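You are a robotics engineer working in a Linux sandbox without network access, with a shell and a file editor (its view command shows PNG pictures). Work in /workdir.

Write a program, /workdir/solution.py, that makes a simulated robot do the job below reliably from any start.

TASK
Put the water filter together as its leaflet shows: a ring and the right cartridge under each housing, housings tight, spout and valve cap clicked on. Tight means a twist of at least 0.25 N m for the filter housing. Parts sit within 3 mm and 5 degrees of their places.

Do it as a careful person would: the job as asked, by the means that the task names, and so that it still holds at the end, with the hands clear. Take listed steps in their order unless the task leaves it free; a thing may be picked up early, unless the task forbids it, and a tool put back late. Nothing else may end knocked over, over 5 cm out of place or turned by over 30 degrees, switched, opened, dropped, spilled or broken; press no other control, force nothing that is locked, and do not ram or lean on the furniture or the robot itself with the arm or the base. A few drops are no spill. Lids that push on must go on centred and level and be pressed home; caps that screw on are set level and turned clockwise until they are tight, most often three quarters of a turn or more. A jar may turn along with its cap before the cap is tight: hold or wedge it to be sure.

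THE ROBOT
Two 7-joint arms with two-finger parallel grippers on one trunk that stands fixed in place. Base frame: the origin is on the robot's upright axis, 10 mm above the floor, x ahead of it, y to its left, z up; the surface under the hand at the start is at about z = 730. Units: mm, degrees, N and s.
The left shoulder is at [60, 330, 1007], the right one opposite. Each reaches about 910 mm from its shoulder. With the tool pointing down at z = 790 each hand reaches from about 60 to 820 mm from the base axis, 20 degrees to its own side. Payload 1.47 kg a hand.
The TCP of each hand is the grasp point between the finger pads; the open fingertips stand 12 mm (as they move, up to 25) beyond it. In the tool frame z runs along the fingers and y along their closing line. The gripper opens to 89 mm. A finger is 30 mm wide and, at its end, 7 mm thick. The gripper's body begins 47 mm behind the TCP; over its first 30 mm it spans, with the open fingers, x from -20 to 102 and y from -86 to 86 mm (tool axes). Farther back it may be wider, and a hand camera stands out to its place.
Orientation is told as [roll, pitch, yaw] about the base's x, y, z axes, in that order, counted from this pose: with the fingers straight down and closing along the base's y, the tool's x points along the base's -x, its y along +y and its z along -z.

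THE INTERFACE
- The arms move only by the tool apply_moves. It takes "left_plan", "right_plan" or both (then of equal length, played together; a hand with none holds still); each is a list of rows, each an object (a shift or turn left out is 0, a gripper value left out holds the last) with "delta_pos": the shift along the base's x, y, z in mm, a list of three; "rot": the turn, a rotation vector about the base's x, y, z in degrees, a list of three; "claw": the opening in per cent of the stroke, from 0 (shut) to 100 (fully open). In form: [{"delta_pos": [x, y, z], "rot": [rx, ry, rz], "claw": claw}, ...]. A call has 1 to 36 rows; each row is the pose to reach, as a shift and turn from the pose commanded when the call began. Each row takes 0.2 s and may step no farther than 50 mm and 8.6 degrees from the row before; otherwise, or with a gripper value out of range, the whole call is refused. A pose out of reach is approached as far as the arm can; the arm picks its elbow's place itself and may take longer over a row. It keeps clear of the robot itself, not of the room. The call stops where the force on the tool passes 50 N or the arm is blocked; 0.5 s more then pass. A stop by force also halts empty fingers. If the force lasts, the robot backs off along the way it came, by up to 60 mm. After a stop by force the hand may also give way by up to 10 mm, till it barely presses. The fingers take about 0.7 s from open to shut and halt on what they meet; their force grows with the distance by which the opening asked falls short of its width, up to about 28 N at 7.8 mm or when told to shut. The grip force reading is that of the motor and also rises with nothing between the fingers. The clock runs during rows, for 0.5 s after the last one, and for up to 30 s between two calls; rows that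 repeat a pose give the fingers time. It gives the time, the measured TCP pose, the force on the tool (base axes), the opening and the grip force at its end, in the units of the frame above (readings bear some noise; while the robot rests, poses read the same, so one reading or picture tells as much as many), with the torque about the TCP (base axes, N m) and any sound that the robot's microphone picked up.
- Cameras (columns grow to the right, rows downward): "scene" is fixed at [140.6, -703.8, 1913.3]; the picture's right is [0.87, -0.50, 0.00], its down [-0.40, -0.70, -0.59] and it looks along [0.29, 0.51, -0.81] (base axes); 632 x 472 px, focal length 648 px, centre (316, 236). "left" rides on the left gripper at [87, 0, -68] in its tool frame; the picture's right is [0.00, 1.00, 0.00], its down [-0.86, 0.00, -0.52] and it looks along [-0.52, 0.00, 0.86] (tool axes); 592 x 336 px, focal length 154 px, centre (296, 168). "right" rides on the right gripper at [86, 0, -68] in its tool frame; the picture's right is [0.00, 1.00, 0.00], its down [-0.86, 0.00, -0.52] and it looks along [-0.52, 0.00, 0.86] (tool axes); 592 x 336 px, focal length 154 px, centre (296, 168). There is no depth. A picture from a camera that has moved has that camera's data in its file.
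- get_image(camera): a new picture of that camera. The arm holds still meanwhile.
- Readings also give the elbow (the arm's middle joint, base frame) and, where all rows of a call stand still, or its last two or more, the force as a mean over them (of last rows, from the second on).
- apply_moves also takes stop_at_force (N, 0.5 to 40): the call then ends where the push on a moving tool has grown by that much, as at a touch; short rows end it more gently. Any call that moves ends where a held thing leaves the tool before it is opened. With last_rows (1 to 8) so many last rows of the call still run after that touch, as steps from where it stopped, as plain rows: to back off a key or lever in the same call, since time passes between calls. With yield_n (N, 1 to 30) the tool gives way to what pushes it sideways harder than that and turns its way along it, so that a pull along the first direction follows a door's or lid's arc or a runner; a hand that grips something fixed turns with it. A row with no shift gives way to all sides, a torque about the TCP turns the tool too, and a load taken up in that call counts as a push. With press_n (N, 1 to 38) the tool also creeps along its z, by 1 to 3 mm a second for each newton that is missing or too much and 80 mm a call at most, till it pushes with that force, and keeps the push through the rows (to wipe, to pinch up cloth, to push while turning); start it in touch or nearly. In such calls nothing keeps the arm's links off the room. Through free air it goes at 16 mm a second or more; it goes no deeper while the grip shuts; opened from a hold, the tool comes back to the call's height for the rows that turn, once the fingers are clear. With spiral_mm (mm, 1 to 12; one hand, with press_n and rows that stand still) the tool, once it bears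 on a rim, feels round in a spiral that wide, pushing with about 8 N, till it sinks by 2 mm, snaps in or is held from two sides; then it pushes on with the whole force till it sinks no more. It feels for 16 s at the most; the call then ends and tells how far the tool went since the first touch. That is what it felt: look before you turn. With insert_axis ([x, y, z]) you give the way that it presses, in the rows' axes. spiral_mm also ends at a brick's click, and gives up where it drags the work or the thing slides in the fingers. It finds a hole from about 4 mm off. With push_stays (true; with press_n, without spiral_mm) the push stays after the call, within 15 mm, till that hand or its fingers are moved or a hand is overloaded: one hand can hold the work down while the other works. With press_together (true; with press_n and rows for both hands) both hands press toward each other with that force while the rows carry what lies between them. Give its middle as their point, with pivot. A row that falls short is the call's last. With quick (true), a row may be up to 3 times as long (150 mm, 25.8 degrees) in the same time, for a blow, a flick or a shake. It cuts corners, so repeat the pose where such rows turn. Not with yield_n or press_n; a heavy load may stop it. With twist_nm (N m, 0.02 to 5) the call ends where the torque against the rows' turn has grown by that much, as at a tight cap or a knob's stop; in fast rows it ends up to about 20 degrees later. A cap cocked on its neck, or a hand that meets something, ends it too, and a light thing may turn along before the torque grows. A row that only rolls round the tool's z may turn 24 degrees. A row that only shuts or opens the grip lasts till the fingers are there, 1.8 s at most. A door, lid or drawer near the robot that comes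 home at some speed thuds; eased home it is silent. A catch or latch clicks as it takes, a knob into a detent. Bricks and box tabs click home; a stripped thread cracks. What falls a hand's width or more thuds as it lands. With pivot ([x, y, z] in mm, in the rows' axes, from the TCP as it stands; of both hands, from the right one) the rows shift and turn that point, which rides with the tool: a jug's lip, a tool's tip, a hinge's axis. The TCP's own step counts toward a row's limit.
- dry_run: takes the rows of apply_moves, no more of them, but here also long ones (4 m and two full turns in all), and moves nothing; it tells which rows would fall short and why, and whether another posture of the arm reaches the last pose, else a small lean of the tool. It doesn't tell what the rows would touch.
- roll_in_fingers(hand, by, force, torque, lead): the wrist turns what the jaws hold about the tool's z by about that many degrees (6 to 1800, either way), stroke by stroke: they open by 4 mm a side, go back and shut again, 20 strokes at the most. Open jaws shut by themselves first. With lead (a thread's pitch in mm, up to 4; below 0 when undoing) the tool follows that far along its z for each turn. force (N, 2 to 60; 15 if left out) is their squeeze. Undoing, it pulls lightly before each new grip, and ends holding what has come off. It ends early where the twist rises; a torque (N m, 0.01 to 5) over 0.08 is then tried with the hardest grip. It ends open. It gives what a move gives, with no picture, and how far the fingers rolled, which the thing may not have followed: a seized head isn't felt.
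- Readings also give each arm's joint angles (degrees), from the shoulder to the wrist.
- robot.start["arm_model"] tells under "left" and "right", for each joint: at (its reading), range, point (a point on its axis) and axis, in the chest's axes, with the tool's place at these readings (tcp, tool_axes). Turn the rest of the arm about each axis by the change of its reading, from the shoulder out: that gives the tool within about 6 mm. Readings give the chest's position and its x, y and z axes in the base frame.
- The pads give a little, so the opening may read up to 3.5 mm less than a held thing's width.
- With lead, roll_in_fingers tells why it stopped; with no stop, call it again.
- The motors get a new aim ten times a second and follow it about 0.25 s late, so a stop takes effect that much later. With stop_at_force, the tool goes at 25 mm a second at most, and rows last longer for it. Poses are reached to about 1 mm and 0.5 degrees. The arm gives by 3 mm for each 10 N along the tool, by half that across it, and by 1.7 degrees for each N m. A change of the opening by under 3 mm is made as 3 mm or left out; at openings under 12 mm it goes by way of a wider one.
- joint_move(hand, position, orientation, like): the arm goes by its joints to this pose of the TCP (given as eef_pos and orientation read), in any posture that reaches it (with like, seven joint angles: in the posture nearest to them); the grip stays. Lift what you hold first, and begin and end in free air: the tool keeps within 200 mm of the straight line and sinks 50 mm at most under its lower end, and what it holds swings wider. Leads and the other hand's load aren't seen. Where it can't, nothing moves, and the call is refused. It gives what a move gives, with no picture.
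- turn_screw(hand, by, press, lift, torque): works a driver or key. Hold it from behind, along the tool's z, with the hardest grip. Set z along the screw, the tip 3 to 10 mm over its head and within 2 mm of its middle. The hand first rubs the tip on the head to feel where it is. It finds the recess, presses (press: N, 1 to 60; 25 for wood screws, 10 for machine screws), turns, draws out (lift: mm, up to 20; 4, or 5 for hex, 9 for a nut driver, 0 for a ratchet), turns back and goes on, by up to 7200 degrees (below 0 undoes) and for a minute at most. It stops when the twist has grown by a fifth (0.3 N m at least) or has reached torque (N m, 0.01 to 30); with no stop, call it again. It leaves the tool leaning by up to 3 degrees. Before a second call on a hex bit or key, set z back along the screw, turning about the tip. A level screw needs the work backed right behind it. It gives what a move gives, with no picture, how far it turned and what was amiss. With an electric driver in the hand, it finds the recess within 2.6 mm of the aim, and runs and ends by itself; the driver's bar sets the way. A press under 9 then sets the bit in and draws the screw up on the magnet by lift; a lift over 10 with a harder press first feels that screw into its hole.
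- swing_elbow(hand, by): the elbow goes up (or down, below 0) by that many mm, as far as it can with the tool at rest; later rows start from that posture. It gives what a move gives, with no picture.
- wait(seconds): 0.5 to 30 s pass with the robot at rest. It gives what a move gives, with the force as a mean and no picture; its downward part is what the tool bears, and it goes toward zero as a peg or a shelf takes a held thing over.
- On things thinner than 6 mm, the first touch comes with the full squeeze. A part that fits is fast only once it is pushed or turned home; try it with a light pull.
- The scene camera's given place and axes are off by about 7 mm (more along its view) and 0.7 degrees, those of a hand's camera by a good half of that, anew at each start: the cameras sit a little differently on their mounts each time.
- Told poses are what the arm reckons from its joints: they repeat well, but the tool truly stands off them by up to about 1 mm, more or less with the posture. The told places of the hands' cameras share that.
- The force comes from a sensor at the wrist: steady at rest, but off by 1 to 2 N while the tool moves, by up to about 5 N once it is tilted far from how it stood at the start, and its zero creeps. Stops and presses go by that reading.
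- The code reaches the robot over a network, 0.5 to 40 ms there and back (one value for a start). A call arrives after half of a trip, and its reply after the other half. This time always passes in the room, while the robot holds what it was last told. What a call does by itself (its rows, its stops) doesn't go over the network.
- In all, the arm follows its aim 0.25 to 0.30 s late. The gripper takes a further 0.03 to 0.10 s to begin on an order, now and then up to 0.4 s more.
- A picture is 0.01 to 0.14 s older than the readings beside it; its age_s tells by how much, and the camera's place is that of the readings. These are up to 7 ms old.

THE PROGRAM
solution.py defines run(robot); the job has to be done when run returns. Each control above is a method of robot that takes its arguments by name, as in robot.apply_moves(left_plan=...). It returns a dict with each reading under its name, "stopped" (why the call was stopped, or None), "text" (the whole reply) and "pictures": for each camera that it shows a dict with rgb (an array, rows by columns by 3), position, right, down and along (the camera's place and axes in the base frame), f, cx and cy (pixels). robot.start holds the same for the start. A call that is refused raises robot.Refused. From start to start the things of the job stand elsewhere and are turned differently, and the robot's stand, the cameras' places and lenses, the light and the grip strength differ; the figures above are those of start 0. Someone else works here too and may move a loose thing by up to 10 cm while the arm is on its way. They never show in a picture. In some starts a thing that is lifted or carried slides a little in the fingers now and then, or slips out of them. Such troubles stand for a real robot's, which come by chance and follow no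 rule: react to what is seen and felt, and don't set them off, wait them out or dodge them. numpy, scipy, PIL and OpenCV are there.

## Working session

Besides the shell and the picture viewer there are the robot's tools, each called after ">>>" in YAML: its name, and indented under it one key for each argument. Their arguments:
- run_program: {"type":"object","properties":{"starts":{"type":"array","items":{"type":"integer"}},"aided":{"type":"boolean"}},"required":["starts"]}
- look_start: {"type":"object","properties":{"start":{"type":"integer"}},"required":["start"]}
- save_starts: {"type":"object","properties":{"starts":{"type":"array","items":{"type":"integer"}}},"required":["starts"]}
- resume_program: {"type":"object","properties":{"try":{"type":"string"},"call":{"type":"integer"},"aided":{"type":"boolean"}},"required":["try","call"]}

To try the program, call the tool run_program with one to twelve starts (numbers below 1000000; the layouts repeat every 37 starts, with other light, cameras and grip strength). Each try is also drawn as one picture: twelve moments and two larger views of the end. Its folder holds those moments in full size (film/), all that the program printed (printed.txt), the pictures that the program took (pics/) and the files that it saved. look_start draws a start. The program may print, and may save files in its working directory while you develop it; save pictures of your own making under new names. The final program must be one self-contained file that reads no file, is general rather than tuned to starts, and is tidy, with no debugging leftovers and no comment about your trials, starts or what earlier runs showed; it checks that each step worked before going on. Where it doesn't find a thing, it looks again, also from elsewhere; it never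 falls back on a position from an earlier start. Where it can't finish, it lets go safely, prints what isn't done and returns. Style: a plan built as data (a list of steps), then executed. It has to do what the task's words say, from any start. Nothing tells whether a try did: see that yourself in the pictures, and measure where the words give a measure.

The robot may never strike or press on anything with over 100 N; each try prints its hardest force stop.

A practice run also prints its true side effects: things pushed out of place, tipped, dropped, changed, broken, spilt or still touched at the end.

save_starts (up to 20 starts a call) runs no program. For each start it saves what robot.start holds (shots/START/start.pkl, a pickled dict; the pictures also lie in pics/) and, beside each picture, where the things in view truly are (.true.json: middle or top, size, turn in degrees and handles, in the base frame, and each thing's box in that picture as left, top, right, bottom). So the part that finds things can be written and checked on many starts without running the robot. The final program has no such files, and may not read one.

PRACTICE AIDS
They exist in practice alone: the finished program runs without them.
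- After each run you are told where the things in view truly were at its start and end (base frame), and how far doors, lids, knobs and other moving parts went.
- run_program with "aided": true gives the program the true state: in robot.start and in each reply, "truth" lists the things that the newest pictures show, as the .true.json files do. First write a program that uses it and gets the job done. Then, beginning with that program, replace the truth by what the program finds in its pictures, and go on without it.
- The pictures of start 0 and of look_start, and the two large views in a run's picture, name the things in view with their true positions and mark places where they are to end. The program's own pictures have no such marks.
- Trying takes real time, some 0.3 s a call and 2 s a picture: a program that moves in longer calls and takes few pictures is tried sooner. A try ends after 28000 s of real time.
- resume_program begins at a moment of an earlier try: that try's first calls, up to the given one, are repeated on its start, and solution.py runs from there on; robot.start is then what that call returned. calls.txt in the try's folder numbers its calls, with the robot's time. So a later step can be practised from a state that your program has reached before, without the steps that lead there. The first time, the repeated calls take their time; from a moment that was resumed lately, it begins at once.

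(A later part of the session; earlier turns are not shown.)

```bash
cd /workdir && cat src/40_parts.py src/50_bench.py
```

```text
# ---------------------------------------------------------------- the parts
# A part's origin is the middle of its foot, and z is its axis.

class Kind:
    """A sort of part: its shapes, how wide it is in the fingers and the heights to take it at."""

    def __init__(self, name, count, shapes, height, radius, width, holds, least_score, bores=()):
        self.name, self.count, self.least_score = name, count, least_score
        self.shapes, self.features = shapes, [*shapes, *bores]
        self.height, self.radius, self.width, self.holds = height, radius, width, holds
        self.middle, self.opening = UP * height / 2, width + (14 if width > 9 else 11)
        self.surface = np.concatenate([shape.surface for shape in shapes])
        self.thin = isinstance(shapes[0], Tube)
        self.core = self.surface[::5] if self.thin else np.linspace(0.1, 0.9, 4)[:, None] * height * UP

    def distance(self, points):
        return np.min([shape.distance(points) for shape in self.shapes], axis=0)


def cartridge(name, colour):
    return Kind(f"{name} cartridge", 1, [Drum(colour, 18.2, 0, 92)], 92, 18.2, 36.4, (70, 80, 87, 60), 0.42,
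                [Bore(6.3, 92, 1), Bore(6.3, 0, -1)])


def swan_neck():
    bend = np.radians(np.arange(0, 181, 7.5))
    arch = np.column_stack([38 - 38 * np.cos(bend), 0 * bend, 113 + 38 * np.sin(bend)])
    return np.concatenate([np.arange(3, 110, 7.0)[:, None] * UP, arch, [(76, 0, 108), (76, 0, 103)]])


RING = Kind("sealing ring", 3, [Tube("red", 2.1, 26.3 * toward(np.arange(0, 360, 8.0)) + 2 * UP)],
            4, 28, 8.8, (0,), 0.4)
COTTON, CARBON, CERAMIC = cartridge("cotton", "white"), cartridge("carbon", "black"), cartridge("ceramic", "orange")
HOUSING = Kind("housing", 3, [Drum("tint", 26.3, 16, 96, (1,), 7.0), Drum("blue", 28.5, 0, 16, (-1,), weight=2.0)],
               96, 28.5, 52.4, (74, 84, 60), 0.27)
CAP = Kind("valve cap", 1, [Drum("blue", 13.1, 0, 18, bevel=1.0)], 19, 13.5, 26.8, (28,), 0.35)
SPOUT = Kind("spout", 1, [Tube("chrome", 5.0, swan_neck())], 156, 5, 10.0, (116, 100, 84), 0.25)


def agreement(kind, ats, axes, views, margin):
    """For each of many poses, how far the views show the kind's colours inside its outline only."""
    total = count = 0.0
    for view, shape in product(views, kind.features):
        eyes = np.einsum("ni,nij->nj", view.camera().at - ats, axes)
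        points, normals, counts = shape.outline(eyes)
        apart = margin + 1.3 * np.linalg.norm(eyes - kind.middle, axis=1)[:, None, None] / view.focal
        inner, outer = (view.project((points + step * normals) @ axes.transpose(0, 2, 1) + ats[:, None])
                        for step in (-np.minimum(apart, shape.radius), apart))
        weight = shape.weight * counts * view.sample("open", inner) * view.sample("open", outer)
        total += (weight * view.stands_out(shape.colour, inner, outer)).sum(1)
        count += (0.8 * weight + 0.2 * shape.weight * counts).sum(1)
    return total / np.maximum(count, 30.0)


def edge_length(kind, ats, axes, views, margin):
    """For each of many poses, about how many pixels of its outline lie on edges of the right colour."""
    total = 0.0
    for view, shape in product(views, kind.features):
        eyes = np.einsum("ni,nij->nj", view.camera().at - ats, axes)
        points, normals, counts = shape.outline(eyes)
        apart = 0.6 * margin + 1.3 * np.linalg.norm(eyes[:, None] - points, axis=-1, keepdims=True) / view.focal
        across = np.array([view.project((points + step * apart * normals) @ axes.transpose(0, 2, 1) + ats[:, None])
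                           for step in (-2.5, -1, 1, 2.5)])
        changes = np.diff(np.log(view.sample("rgb", across) + 12), axis=0)
        within, at_edge, beyond = ramp(np.linalg.norm(changes, axis=-1), 0.05, 0.35)
        fit = 0.6 * (at_edge - 0.5 * np.maximum(within, beyond)) + 0.4 * view.stands_out(shape.colour, *across[1:3])
        spacing = np.linalg.norm(across[1] - np.roll(across[1], 1, axis=1), axis=-1)
        weight = counts * np.minimum(spacing, np.roll(spacing, -1, axis=1)) * view.sample("open", across[1:3]).prod(0)
        total += shape.weight * (weight * (fit - 0.15)).sum(1)
    return total


def climb(kind, seeds, views, spread, anchor=None, measure=agreement):
    """From the seed frames, the best frame that a narrowing random search finds, and its score.

    spread is the size of its first shifts and turns: about the anchor, or else about the part's middle.
    """
    random = np.random.default_rng(0)
    ats, axes = np.array([seed.at for seed in seeds]), np.array([seed.axes for seed in seeds])
    basis = anchor.axes if anchor else np.eye(3)
    for scale in 0.8 ** np.arange(12):
        scores = measure(kind, ats, axes, views, 3 * scale)
        best = np.argsort(-scores)[:8]
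        found = Frame(ats[best[0]], axes[best[0]]), float(scores[best[0]])
        ats, axes = ats[np.resize(best, 96)], axes[np.resize(best, 96)]
        noise = random.normal(size=(96, 6)) * spread * scale * (np.arange(96) >= len(best))[:, None]
        pivots, turns = anchor.at if anchor else ats + axes @ kind.middle, rotation(noise[:, 3:] @ basis.T)
        ats, axes = pivots + np.einsum("nij,nj->ni", turns, ats - pivots) + noise[:, :3] @ basis.T, turns @ axes
    return found


def refine(shapes, frame, views, anchor, spread, reaches=(3, 2)):
    """Fit outlines to edges.  spread tells how far the frame may shift and turn in the anchor's axes.

    Gives the frame, and the share of the expected outline that was found there.
    """
    local, x = frame.seen_from(anchor), np.zeros(6)

    def placed(x):
        return anchor.carrying(Frame(x[:3], rotation(x[3:]))).carrying(local)

    def errors(x):
        return np.concatenate([e.errors(placed(x)) for e in edges])

    for reach in reaches:
        edges = [Edges(view, shape, placed(x), reach) for view, shape in product(views, shapes)]
        x = solve(errors, x, np.array(spread, float))
    return placed(x), (abs(errors(x)) < 1.2).sum() / max(sum(e.expected for e in edges), 12)


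def sight_in_hand(kind, believed, view):
    """Where a held part is: as believed, slid straight down or also swung, whichever first explains the view."""
    closing = view.tool.axes[:, 1]
    grip = Frame(view.tool.at, np.column_stack([np.cross(closing, UP), closing, UP]))
    if kind is RING:
        return refine(kind.shapes, believed, [view], grip, [3, 1, 3, 6, 6, 6], (8, 5, 3, 2))[0]
    fits = []
    for slide, swing, spread in ((0, 0, [0.25, 0.25, 0.25, 0, 0.2, 0]), (0.5, 0, [0.15, 0.25, 2, 0, 0.1, 0]),
                                 (0.5, 60, [3, 0.3, 3, 0, 4, 0])):
        seeds = [grip.carrying(Frame(-down * UP, rotation([0, angle, 0]))).carrying(believed.seen_from(grip))
                 for down in np.arange(0, slide * kind.height + 1, 4) for angle in range(-swing, swing + 1, 6)]
        fits.append(climb(kind, seeds, [view], spread, grip, edge_length))
    frames, lengths = [believed, fits[1][0], fits[2][0]], np.array([length for _, length in fits])
    return frames[np.argmax(lengths >= np.array([0.55, 0.75, 1.0]) * lengths.max() - 3)]


def flipped(kind, frame):
    return frame.carrying(Frame(2 * kind.middle, rotation([180, 0, 0])))


def resting(kind):
    """The ways a part can rest on a flat top with its middle over the origin."""
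    standing = {SPOUT: [], HOUSING: [0, 180]}.get(kind, [0])
    frames = [Frame(UP * kind.height * flip / 180, rotation([flip, 0, 0])) for flip in standing]
    for roll, yaw in product({RING: [], SPOUT: [90, -90]}.get(kind, [90]), range(0, 360, 10 if kind is SPOUT else 30)):
        axes = rotation(UP * yaw) @ rotation([roll, 0, 0])
        frames.append(Frame(UP * kind.radius - axes @ kind.middle, axes))
    return frames


def search(kind, views, spots, tries):
    """The best (frame, score) pairs for parts that rest near any of the spots, best first."""
    ats, axes = [], []
    for way in resting(kind):
        likely = evidence(views, kind.shapes[0].colour, spots[:, None] + way.out(kind.core)).mean(1)
        ats.extend(spots[likely > (0.15 if kind.thin else 0.4)] + way.at)
        axes.extend([way.axes] * (len(ats) - len(axes)))
    ats, axes, found = np.reshape(ats, (-1, 3)), np.reshape(axes, (-1, 3, 3)), []
    scores = np.concatenate([[]] + [agreement(kind, ats[i:i + 500], axes[i:i + 500], views, 4.0)
                                    for i in range(0, len(ats), 500)])
    middles = ats + axes @ kind.middle
    while len(found) < tries and scores.max(initial=0) > 0.1:
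        close = flat_distance(middles, middles[scores.argmax()]) < 35
        fits = []
        for group in (close & (axes[:, 2, 2] > 0.5), close & (axes[:, 2, 2] <= 0.5)):
            seeds = [Frame(ats[i], axes[i]) for i in np.argsort(-scores * group)[:8] if group[i]]
            if seeds:
                frame, score = climb(kind, seeds, views, [5, 5, 3, 6, 6, 10])
                fits.append((frame, score - 0.06 * (frame.tilt > 50)))
        found.append(max(fits, key=lambda fit: fit[1]))
        scores[close | (flat_distance(middles, found[-1][0].out(kind.middle)) < 35)] = 0
    return sorted(found, key=lambda fit: -fit[1])


def score_of(kind, frame, views):
    return float(agreement(kind, frame.at[None], frame.axes[None], views, 1.0)[0])


# ---------------------------------------------------------------- what is on the bench

COLLARS, VALVE, SOCKET = [(-85.0, 0.0), (0.0, 0.0), (85.0, 0.0)], (168.7, -26.0), (168.7, 26.0)    # on the base
RING_RESTS, HOLDER = [(-90.0, 40.0), (0.0, 40.0), (90.0, 40.0)], (89.5, -45.0)                  # on the seal board
SPOUT_SAG = 1.0     # how far the spout leans in its holder
INLET = (-136.0, 0.0, 16.0)
FITTINGS = np.concatenate(
    [Drum("white", radius, 32, top).surface + (*place, 0) for place, radius, top in
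     [(c, 22, 46) for c in COLLARS] + [(c, 5.5, 56) for c in COLLARS] + [(VALVE, 5, 46), (SOCKET, 11, 50)]]
    + [grid(np.arange(-130, 211, 10), np.arange(-50, 51, 10), 32).reshape(-1, 3)])
STANDS = np.concatenate([Drum("teal", 9, 8, 28).surface + (*HOLDER, 0)] + [
    grid(x + np.arange(-32, 33, 4), y + np.array([-13, -9, 9, 13]), 12.5).reshape(-1, 3) for x, y in RING_RESTS])
CELL = 5.0
XS, YS = np.arange(200, 1000, CELL), np.arange(-850, 750, CELL)


def grown(mask, distance):
    return CELL * ndimage.distance_transform_edt(~mask) <= distance


class Part:
    def __init__(self, kind, frame, views):
        self.kind, self.frame, self.seated = kind, frame, False
        self.views = views      # those that show it where it is now

    @property
    def middle(self):
        return self.frame.out(self.kind.middle)


class Bench:
    """The base, the boards, the parts, and a mound over everything else that stands there."""

    def __init__(self):
        self.top, self.base, self.boards, self.parts = 740.0, None, [], []
        self.spots = self.clutter = self.clearings = None

    def find_slabs(self, views):
        base = find_slab(views, BASE, self.top, XS, YS, range(0, 180, 4))
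        boards = []
        while len(boards) < 2 and None not in boards:
            boards.append(find_slab(views, BOARD, self.top, XS, YS, range(-88, 92, 4), boards))
        if None in (base, *boards):
            raise Trouble("the base or a board is not in sight")
        self.base, self.boards = base, boards

    def orient_slabs(self, views):
        """Turn the base's frame so that its dark fittings and its blue inlet fit, and put the seal board first."""
        def whiteness(base):
            patch = grid(np.arange(-6, 7, 3), np.arange(-6, 7, 3), 0)
            points = base.out([patch + (*VALVE, 35), patch + (*SOCKET, 50)])
            return evidence(views, "shade", points).mean() - 0.3 * evidence(views, "blue", base.out([INLET]))[0]

        def rings_on(board):
            points = np.concatenate([RING.surface + (*rest, 16) for rest in RING_RESTS])
            return evidence(views, "red", board.out(points)).mean()

        self.base = min(self.base, reverse(BASE, self.base), key=whiteness)
        self.boards = sorted((max(board, reverse(BOARD, board), key=rings_on) for board in self.boards),
                             key=rings_on, reverse=True)

    def move_slab(self, slab, old, new):
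        """Move all that stands on a slab along with it."""
        for part in self.parts:
            if slab.outside(old.into(part.frame.at)) < 0:
                part.frame, part.views = new.carrying(part.frame.seen_from(old)), []
        return new

    def fit_slab(self, slab, frame, views, shift, turn):
        for view in views:
            view.cover(self.parts)
        return refine([slab], frame, views, frame, [shift, shift, 0.01, 0.001, 0.001, turn], (12, 7, 4, 2))

    def follow_base(self, views):
        """Fit the base to close views, for it slides a little as parts are pushed on."""
        base, share = self.fit_slab(BASE, self.base, views, 1.5, 1)
        if share < 0.25:
            raise Lost("the base is not where it was")
        self.base = self.move_slab(BASE, self.base, base)

    def follow_boards(self, views):
        """Follow a board where close views show that it has slid."""
        for i, old in enumerate(self.boards):
            if flat_distance(old.at, views[0].tool.at) < 220:
                new, share = self.fit_slab(BOARD, old, views, 4, 2)
                if share > 0.5 and flat_distance(new.out(BOARD.rim), old.out(BOARD.rim)).mean() > 2:
                    self.boards[i] = self.move_slab(BOARD, old, new)

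    def follow_slabs(self, views):
        """Find the base and the boards again, near where they were."""
        def follow(slab, old):
            xs, ys = (np.arange(-300, 301, CELL) + centre for centre in old.out(slab.middle)[:2])
            new = find_slab(views, slab, self.top, xs, ys, old.yaw + np.arange(-40, 41, 4), within=120) or old
            fits = [self.fit_slab(slab, frame, views, 9, 5) for frame in (old, new)]
            return self.move_slab(slab, old, max(fits, key=lambda fit: fit[1])[0])

        self.base = follow(BASE, self.base)
        self.boards = [follow(BOARD, board) for board in self.boards]

    def floor(self, points):
        """The height of the flat top under points."""
        slabs = [(BASE, self.base)] + [(BOARD, board) for board in self.boards]
        return self.top + np.max([slab.height * (slab.outside(f.into(points)) < 0) for slab, f in slabs], axis=0)

    def map_clutter(self, wood):
        cells = grid(XS, YS, self.top)
        known = self.floor(cells) > self.top
        for part in self.parts:
            known |= flat_distance(cells, part.middle) < (75 if part.frame.tilt > 45 else 40)
        known = grown(known, 15)
        behind_edge = np.maximum.accumulate(~grown(wood < 0.35, 10), axis=0)
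        other = ~grown(~grown((wood < 0.35) & ~known & behind_edge, 60), 60) & ~known
        depth = CELL * ndimage.distance_transform_edt(other)
        self.clutter = (cells + UP * np.minimum(25 + 1.8 * depth, 270)[..., None])[::3, ::3][other[::3, ::3]]
        taken = (wood < 0.35) | other | (self.floor(cells) > self.top) | grown(~behind_edge, 20)
        self.clearings = cells[::8, ::8][~grown(taken, 48)[::8, ::8]]

    def loose(self, kind):
        return [part for part in self.parts if part.kind is kind and not part.seated]

    def lacks(self, kind):
        return kind.count - sum(part.kind is kind for part in self.parts)

    def clearings_near(self, point, ignoring):
        clearings = self.clearings[self.room(self.clearings + 20 * UP, ignoring) > 45]
        return clearings[np.argsort(flat_distance(clearings, point))][:40]

    def room(self, points, ignoring=None):
        """The distance of points from the inlet and from all known parts but one."""
        return np.min([np.linalg.norm(points - self.base.out(INLET), axis=-1) - 12]
                      + [p.kind.distance(p.frame.into(points)) for p in self.parts if p is not ignoring], axis=0)

    def obstacles(self, ignoring):
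        return np.concatenate([self.base.out(FITTINGS), self.boards[0].out(STANDS)]
                              + [board.out(BOARD.rim + BOARD.height * UP) for board in self.boards]
                              + [p.frame.out(p.kind.surface) for p in self.parts if p is not ignoring])

    def perched(self, kind, views, ignoring):
        """Fits of a spout in its holder or socket, and of a housing over a cartridge."""
        places = {SPOUT: [self.boards[0].out((*HOLDER, BOARD.height)), self.base.out((*SOCKET, 35))],
                  HOUSING: [self.base.out((*collar, 42)) for collar in COLLARS]}.get(kind, [])
        others = [part for part in self.parts if part.kind is kind and part is not ignoring]
        for at in places:
            if all(flat_distance(at, part.frame.at) > 20 for part in others):
                seeds = [Frame(at, rotation(UP * yaw) @ rotation([0, SPOUT_SAG, 0])) for yaw in range(0, 360, 3)]
                upright = Frame.upright(at)
                yield climb(kind, seeds if kind is SPOUT else [upright], views, [0, 0, 0, 0, 0, 2], upright)

    def sightings(self, kind, views, spots, tries, ignoring=None):
        """The frames at which the views show a part of that kind that is not known already."""
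        perched = sorted(self.perched(kind, views, ignoring), key=lambda fit: -fit[1])
        yield from (frame for frame, score in perched if score > 0.7 * kind.least_score)
        spots = spots[self.room(spots + 10 * UP, ignoring) > 2] + 6 * UP * (kind is RING)
        for frame, score in search(kind, views, spots, tries):
            room = self.room(frame.out(kind.core), ignoring)
            if score > kind.least_score and (np.median(room) > 3 if kind is RING else room.min() > 0):
                yield self.settle(kind, frame, views)

    def take_stock(self, views):
        cells = grid(XS, YS, self.top)
        wood = evidence(views, "wood", cells)
        cells[..., 2] = self.floor(cells)
        on_bench = ~grown(~grown(~grown(wood < 0.35, 10) | (cells[..., 2] > self.top), 70), 70)
        self.spots = cells[::2, ::2][on_bench[::2, ::2]]
        self.parts = [part for part in self.parts if part.seated]
        for kind in (CERAMIC, CARBON, COTTON, HOUSING, RING, CAP, SPOUT):
            for _, frame in zip(range(self.lacks(kind)), self.sightings(kind, views, self.spots, 2 * kind.count + 3)):
                self.parts.append(Part(kind, frame, views))
        self.map_clutter(wood)

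    def settle(self, kind, frame, views):
        """Fit a part finely; one that is about upright stands square on what is under it."""
        if kind is SPOUT:
            spread = [0.3, 0.3, 0, 0.3, 0.3, 2] if frame.tilt < 10 else [1.5] * 6
            return climb(kind, [frame], views, spread, Frame.upright(frame.at))[0]
        middle = Frame.upright(frame.out(kind.middle))
        free, _ = refine(kind.shapes, frame, views, middle, [5] * 3 + [15] * 3, (4, 3, 2))
        if free.tilt > 90 and kind not in (HOUSING, CAP):
            free = flipped(kind, free)
        slant = min(free.tilt, 180 - free.tilt)
        if slant > 45:
            return free
        at = free.out(kind.middle) - kind.middle
        floors = self.floor(at + 9 * toward(np.arange(0, 360, 45.0)))
        floor = floors[np.argmin(abs(floors - at[2]))]
        on_floor = at[2] < floor + (4 if kind is RING or floor > self.top + 20 else 9)
        square = Frame.upright([*at[:2], floor if on_floor else at[2]])
        square, _ = refine(kind.shapes, flipped(kind, square) if free.tilt > 90 else square, views, square,
                           [5, 5, 0.01 if on_floor else 3] + [0.001] * 3, (4, 3, 2))
        leans = kind in (RING, CAP) or score_of(kind, free, views) > score_of(kind, square, views) + 0.08
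        return free if leans and slant > (6 if kind is RING else 13) else square
```

```bash
cd /workdir && cat src/60_plan.py; cat dev/log.py dev/wrap.py
```

```text
# ---------------------------------------------------------------- choosing grips and paths

LEANS = (0, 10, 20, 30, 42, 55, -15, -30, -42, -55)
RING_GRIPS = {0: (23.4, 23.5), 28: (25.8, 25.0)}    # lean: the TCP's distance from the ring's axis, and its height
BEND_HOLDS = [(7.0, 0.0, 135.0), (22.0, 0.0, 147.0)]    # for a spout whose stem is out of reach

Carry = namedtuple("Carry", "ease arm pick place goal")


def box_distance(boxes, points):
    beyond = np.maximum(boxes[..., 0] - points[:, None], points[:, None] - boxes[..., 1])
    return np.sqrt((np.maximum(beyond, 0) ** 2).sum(-1).min(initial=1e4))


def tip_depth(lean, gap):
    """How far the lowest corner of the fingertips is under the TCP."""
    return tip_length(gap) * np.cos(np.radians(lean)) + 15 * abs(np.sin(np.radians(lean)))


def turns_for(frame):
    """The turns of the hand at which its closing line is square to a part's axis."""
    return np.arange(0, 360, 15.0) if abs(frame.axis[2]) > 0.997 else bearing(frame.axis) + np.array([0, 180])


def holding(held, goal, turn):
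    """The tool pose that brings a held part's foot and axis to a goal."""
    slant = np.arctan2(held.axis[0], -held.axis[2]) - np.arctan2(goal.axis @ toward(turn), goal.axis[2])
    pose = Pose(np.zeros(3), turn, float(wrap(np.degrees(slant))))
    return pose.shifted(goal.at - pose.frame.out(held.at))


def facing(held, goal):
    """The turn of the hand at which a held part has an upright goal's yaw."""
    return goal.yaw - holding(held, goal, 0.0).frame.carrying(held).yaw


def between_pads(kind, held, gap):
    """How a part sits in the tool frame once the pads have shut on it."""
    if kind is RING:
        return held.shifted([0, np.sign(held.at[1]) * (RING.radius - gap / 2) - held.at[1], 0])
    return held.nudged([0, -held.at[1], 0, *np.degrees(np.cross(held.axis, unit(held.axis * [1, 0, 1])))])


def way_out(kind, frame, pose):
    """The shift from a grip that brings the fingertips clear of the part: up, or from a spout's arch backward."""
    rise = frame.out(kind.surface)[:, 2].max() + 22 + tip_depth(pose.lean, kind.opening) - pose.at[2]
    back = -pose.frame.axis
    return back * min(rise / back[2], 110.0) if kind is SPOUT else rise * UP


class Site:
    """What the hand has to keep clear of round a place while it handles a part."""

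    def __init__(self, bench, centre, part=None, radius=330):
        self.bench = bench
        self.things, self.clutter = (points[flat_distance(points, centre) < radius]
                                     for points in (bench.obstacles(part), bench.clutter))

    def ease(self, arm, pose, gap, *shifts):
        """A mark for a pose that is entered or left by these shifts; None where it is not possible."""
        slack = min(arm.slack(pose.shifted(shift)) for shift in (0, *shifts))
        if slack < 0 or abs(pose.lean) > 66:
            return None
        tool, boxes = pose.frame, hand_boxes(gap)
        corners = tool.out([list(product(*box)) for box in boxes])
        height = (corners[..., 2] - self.bench.floor(corners)).min(1)
        things, clutter = (box_distance(boxes, tool.into(points)) for points in (self.things, self.clutter))
        if height[:2].min() < -2 or height[6:].min() < 8 or things < 1 or clutter < 6:
            return None
        return (2 * ramp(slack, 0, 30) + 4 * np.sqrt(ramp(things, 1, 12)) + 2 * ramp(clutter, 6, 50)
                - abs(pose.lean) * (0.02 if pose.lean > 0 else 0.035) - abs(arm.posture(pose).roll) / 400
                - 0.4 * arm.parked)

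    def passes(self, pose, gap, load):
        """Whether the hand and the (kind, held) load in it, which may slide, are well clear of everything."""
        tool, points = pose.frame, np.concatenate([self.things, self.clutter])
        points = points[flat_distance(points, pose.at) < 300]
        for slide in (0, load[0].height / 6) if load else ():
            kind, frame = load[0], tool.carrying(load[1]).shifted(-slide * UP)
            near = frame.into(points[flat_distance(points, frame.at) < 150])
            if kind.distance(near).min(initial=99) < 14 or frame.out(kind.surface)[:, 2].min() < self.bench.top + 30:
                return False
        return box_distance(hand_boxes(gap), tool.into(points)) > 14


def grips(bench, part):
    """Tool poses that take a part, each with a key that is the same for the same hold and begins with its rank."""
    kind, frame = part.kind, part.frame

    def pose(at, turn, lean, room):
        return Pose(at, turn, lean).at_height(max(at[2], bench.floor(at) + room + tip_depth(lean, kind.width)))

    for turn in turns_for(frame):
        if kind is RING:
            for (lean, (offset, height)), side in product(RING_GRIPS.items(), (90, -90)):
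                wall = offset * toward(turn + side)
                at = frame.at + wall + (height - wall @ frame.axis) * UP
                yield (lean / 14, lean, side), pose(at, turn, lean, -1.5)
            continue
        holds = [UP * (kind.height / 2 if hold > kind.height and frame.tilt > 50 else hold) for hold in kind.holds]
        ranks = range(len(holds))
        if kind is SPOUT and frame.tilt < 4:
            holds, ranks = (holds + BEND_HOLDS, (0, 2, 4, 12, 14)) if turn % 180 == 0 else (holds, (8, 8, 8))
            turn += frame.yaw
        for (rank, hold), lean in product(zip(ranks, holds), LEANS):
            key = (rank, lean, hold[2], turn * (kind is SPOUT or frame.tilt > 4))
            yield key, pose(frame.out(hold), turn, lean, np.clip(kind.radius - 12, 1.2, 6))


def fits_in_hand(part, pose):
    """Whether nothing but the pads would touch a part that is taken at this pose."""
    kind, own = part.kind, pose.frame.into(part.frame.out(part.kind.surface))
    if kind is SPOUT:
        aside = own[abs(own[:, 1]) > 4]
        return box_distance(hand_boxes(kind.opening), own) > 9 and box_distance(hand_boxes(kind.width), aside) > 7
    return kind is RING or box_distance(hand_boxes(kind.opening), own) > 4


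def best_picks(bench, arms, part):
    """For each arm and way of holding a part, the easiest grip as (ease, arm, pose); easiest first."""
    kind, site, best = part.kind, Site(bench, part.middle, part), {}
    for arm, (key, pose) in product(arms, grips(bench, part)):
        ease = site.ease(arm, pose, kind.opening, way_out(kind, part.frame, pose))
        if ease is not None and ease - 0.4 * key[0] > best.get((arm, key), (-99,))[0] and fits_in_hand(part, pose):
            best[arm, key] = (ease - 0.4 * key[0], arm, pose)
    return sorted(best.values(), key=lambda pick: -pick[0])


def best_place(site, arm, kind, held, goal, rise):
    """The easiest pose that puts a held part at a goal, as (ease, pose), or None."""
    turns, marks = turns_for(goal), []
    if kind is SPOUT and goal.tilt < 4:
        turns = [facing(held, goal)]
    for turn in turns:
        pose = holding(held, goal, turn)
        frame = pose.frame.carrying(held)
        ease = site.ease(arm, pose, kind.width + 8, rise * UP, way_out(kind, frame, pose))
        if ease is not None and frame.out(kind.surface)[:, 2].min() > site.bench.top - 8:
            marks.append((ease, pose))
    return max(marks, key=lambda mark: mark[0], default=None)


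def best_carry(bench, picks, part, goal, rise=0.0):
    """The easiest way to bring a part to a goal in one grip, or None."""
    site, best = Site(bench, goal.at, part), None
    for ease, arm, pick in picks:
        if best and ease + 8 <= best.ease:
            break
        place = best_place(site, arm, part.kind, part.frame.seen_from(pick.frame), goal, rise)
        if place and (not best or ease + place[0] > best.ease):
            best = Carry(ease + place[0], arm, pick, place[1], goal)
    return best


def spout_beds(bench, part, near):
    """Frames from which a spout that is let go comes to lie on bare bench; the flattest and nearest first."""
    clearings = bench.clearings_near(near, part)
    for tilt, spot, heading in product((90, 60, 45), clearings, range(0, 360, 30)):
        foot, head = spot - 75 * toward(heading), spot + 75 * toward(heading)
        if max(flat_distance(clearings, end).min() for end in (foot, head)) < 35:
            yield Frame(foot + SPOUT.radius * UP, rotation(UP * heading) @ rotation([0, tilt, 0]))


def spout_carry(bench, picks, part, goal, rise):
    """The carry into the socket, turned as near to the goal as can be, or else one to where both hands reach."""
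    for turn in sorted(range(-180, 180, 20), key=abs):
        turned = goal.nudged([0, 0, 0, 0, 0, turn]) if turn else goal
        carry = bench.room(turned.out(SPOUT.surface), part).min() > 14 and best_carry(bench, picks, part, turned, rise)
        if carry:
            return carry
    carries = (best_carry(bench, picks, part, bed) for bed in spout_beds(bench, part, goal.at * [1, 0, 1]))
    return next(filter(None, carries), None)


def next_carry(bench, arms, part, goal, rise):
    """The carry to the goal, or else one to a place from which the part can go on."""
    kind, picks = part.kind, best_picks(bench, arms, part)
    if kind is SPOUT or not picks:
        return picks and spout_carry(bench, picks, part, goal, rise)
    direct = best_carry(bench, picks, part, goal, rise)
    if direct and part.frame.tilt < 45:
        return direct
    clearings = bench.clearings_near(0.6 * part.middle + 0.4 * goal.at, part)
    for ways in (resting(kind)[:1], [way for way in resting(kind) if abs(way.tilt - 90) < 1][::2]):
        options = []
        for spot, way in product(clearings[::len(ways)], ways):
            rested = Part(kind, way.shifted(spot), [])
            first = best_carry(bench, picks, part, rested.frame)
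            if not first:
                continue
            onward = (goal, rise) if len(ways) == 1 else (Frame.upright(spot),)
            second = best_carry(bench, best_picks(bench, arms, rested), rested, *onward)
            if second:
                options.append(first._replace(ease=first.ease + 0.5 * second.ease - 12))
            if len(options) == 4:
                break
        if options or direct:
            return max(options, key=lambda carry: carry.ease, default=direct)
    return None


def path_to(bench, arm, goal, gap, part=None, load=None):
    """Poses up from where the hand is and across to over a goal, as low as is safe."""
    start = arm.pose
    turn, lean, length = arm.turn_between(start, goal), goal.lean - start.lean, flat_distance(start.at, goal.at)
    shares = np.linspace(0, 1, 2 + int(max(length / 34, np.hypot(turn, lean) / 7)))
    site = Site(bench, (start.at + goal.at) / 2, part, length / 2 + 300)
    z = max(start.at[2], goal.at[2])
    while True:
        path = [arm.eased(Pose(start.at + s * (goal.at - start.at), start.turn + s * turn,
                               start.lean + s * lean).at_height(z)) for s in shares]
        if z > bench.top + 320 or all(site.passes(pose, gap, load) for pose in path):
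            return path
        z += 15



# ---- development logging
import pickle, time
class Spy:
    def __init__(s, robot):
        s.r=robot; s.start=robot.start; s.Refused=robot.Refused; s.meta=[]; s.n=0; s.f=open('log.txt','w'); s.truth={}; s.last=dict(robot.start)
    def __getattr__(s, name):
        def f(**kw):
            s.n+=1
            try: r=getattr(s.r,name)(**kw)
            except s.Refused as e:
                s.f.write('%d %s REFUSED %s\n'%(s.n,name,e)); raise
            s.last.update(r)
            h=kw.get('hand') or kw.get('camera') or ('left' if 'left_plan' in kw else 'right')
            if name=='get_image':
                s.meta.append(dict(n=s.n,cam=h,tag=TAG[0],truth=r.get('truth'),read={k:v for k,v in s.last.items() if k.startswith(('left','right'))},pic={k:v for k,v in r['pictures'][h].items() if k!='rgb'}))
                pickle.dump((dict((k,v) for k,v in s.start.items() if k!='pictures'),s.meta),open('meta.pkl','wb'))
                s.f.write('%d pic %s #%d\n'%(s.n,h,len(s.meta)-1))
                if r.get('truth'): s.truth=r['truth']
            elif name=='dry_run': s.f.write('%d dry %s\n'%(s.n,r['text'][:400]))
            else:
                o={k:v for k,v in kw.items() if 'plan' not in k and k not in('hand','position','orientation','like')}
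                ex=[l[:150] for l in r['text'].split('\n') if not l.startswith(('left_','right_','chest','time_s')) and 'joints allow' not in l]
                s.f.write('%d t%.0f %s %s %d %s -> %s %s F%s Tz%s g%s/%s q%s %s\n'%(s.n,r['time_s'],name[:5],h[0],len(kw.get(h+'_plan',[])),o or '',r[h+'_eef_pos'],r[h+'_orientation'],r[h+'_force'],r[h+'_wrist_torque'][2],r[h+'_finger_gap'],r[h+'_grasp_force'],[round(q) for q in r[h+'_joint angles']],ex or ''))
            s.f.flush()
            return r
        return f
TAG=['']
NAMES={RING:'sealing ring',COTTON:'cotton cartridge',CARBON:'carbon cartridge',CERAMIC:'ceramic cartridge',HOUSING:'filter housing',CAP:'valve cap',SPOUT:'swan-neck spout'}
np.set_printoptions(precision=1,suppress=True,linewidth=200)
SPY=[None]; JOB=[None]
def L(*a): SPY[0].f.write('## '+' '.join(map(str,a))+'\n'); SPY[0].f.flush()
_print=print
def print(*a): L('PRINT',*a); (_print(*a) if a[0]!='done:' else None)
def terr(k,f):
    T=[t for t in SPY[0].truth if t['name']==NAMES[k]]
    if not T: return ''
    c=f.out(k.middle+[36*(k is SPOUT),0,0]); t=min(T,key=lambda t:np.linalg.norm(c-t['centre']))
    return 'ERR %s tilt %.1f/%s'%(c-t['centre'],f.tilt,t['tilt'])
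def hook(cls,name,post=None,pre=None):
    o=getattr(cls,name)
    def f(s,*a,**k):
        old=TAG[0]; TAG[0]=name; L('>',name,pre(s,*a) if pre else '')
        try: r=o(s,*a,**k)
        finally: TAG[0]=old
        if post: L('<',name,post(s,r,*a))
        return r
    setattr(cls,name,f)
def dump(b):
    pickle.dump(dict(top=b.top,base=tuple(b.base),boards=[tuple(x) for x in b.boards],parts=[(NAMES[p.kind],tuple(p.frame),p.seated) for p in b.parts],spots=b.spots,clutter=b.clutter,clearings=b.clearings,mounts={a.name:a.mount for a in JOB[0].arms}),open('bench%d.pkl'%SPY[0].n,'wb'))
    return [(p.kind.name[:4],p.middle.round().tolist(),round(p.frame.tilt)) for p in b.parts if not p.seated]
hook(Bench,'take_stock',lambda s,r,v:dump(s))
hook(Job,'survey',pre=lambda s,a:JOB.__setitem__(0,s))
hook(Job,'pick',lambda s,r,p,c:(s.held.at,s.held.axis*57.3),lambda s,p,c:'%s %s ease %.1f %s lean %.0f/%.0f roll %.0f/%.0f goal %s'%(p.kind.name,p.middle,c.ease,c.arm.name,c.pick.lean,c.place.lean,c.arm.posture(c.pick).roll,c.arm.posture(c.place).roll,c.goal.at))
hook(Job,'still_there',lambda s,r,p,v:(r,'%.2f'%score_of(p.kind,p.frame,[v]),terr(p.kind,p.frame)))
HB=[None]
def sl_post(s,v):
    SPY[0].meta[-1]['held']=(NAMES[s.part.kind],tuple(HB[0])); k=s.part.kind
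    return (s.held.at,s.held.axis*57.3,'CHANGED %s'%(s.held.at-HB[0].at) if k is not RING and abs(s.held.at-HB[0].at).max()>.01 else '',terr(k,v.tool.carrying(s.held)))
hook(Job,'sight_load',sl_post,lambda s:HB.__setitem__(0,s.held))
hook(Bench,'follow_base',lambda s,r,v:(s.base.out([34,0,28]),'%.1f'%s.base.yaw,'share %.2f'%refine([BASE],s.base,v,s.base,[.01]*6,(2,))[1],[(t['centre'],t['yaw']) for t in SPY[0].truth if 'base' in t['name']]))
hook(Job,'touch_top',lambda s,r,p:r)
hook(Job,'gauge',lambda s,r,*a:s.held.at,lambda s,*a:s.held.at)
hook(Job,'sink',lambda s,r,*a:(r,'foot %.1f'%s.foot_height()))
hook(Job,'push_ring',pre=lambda s,p,*a:a)
hook(Job,'find_again',lambda s,r,p:(p.middle,'%.2f'%score_of(p.kind,p.frame,p.views),terr(p.kind,p.frame)))
hook(Job,'insert',lambda s,r,*a:'foot %.1f'%s.foot_height())
for n in('overview','centre','put_aside','screw','click','recover','set_down','push_home'): hook(Job,n)
_run=run
def run(robot):
    SPY[0]=Spy(robot)
    if ONLY is not None: PLAN[:]=[PLAN[i] for i in ONLY]
    if not PLAN:
        j=Job(SPY[0]); j.survey(0); return
    _run(SPY[0])
```

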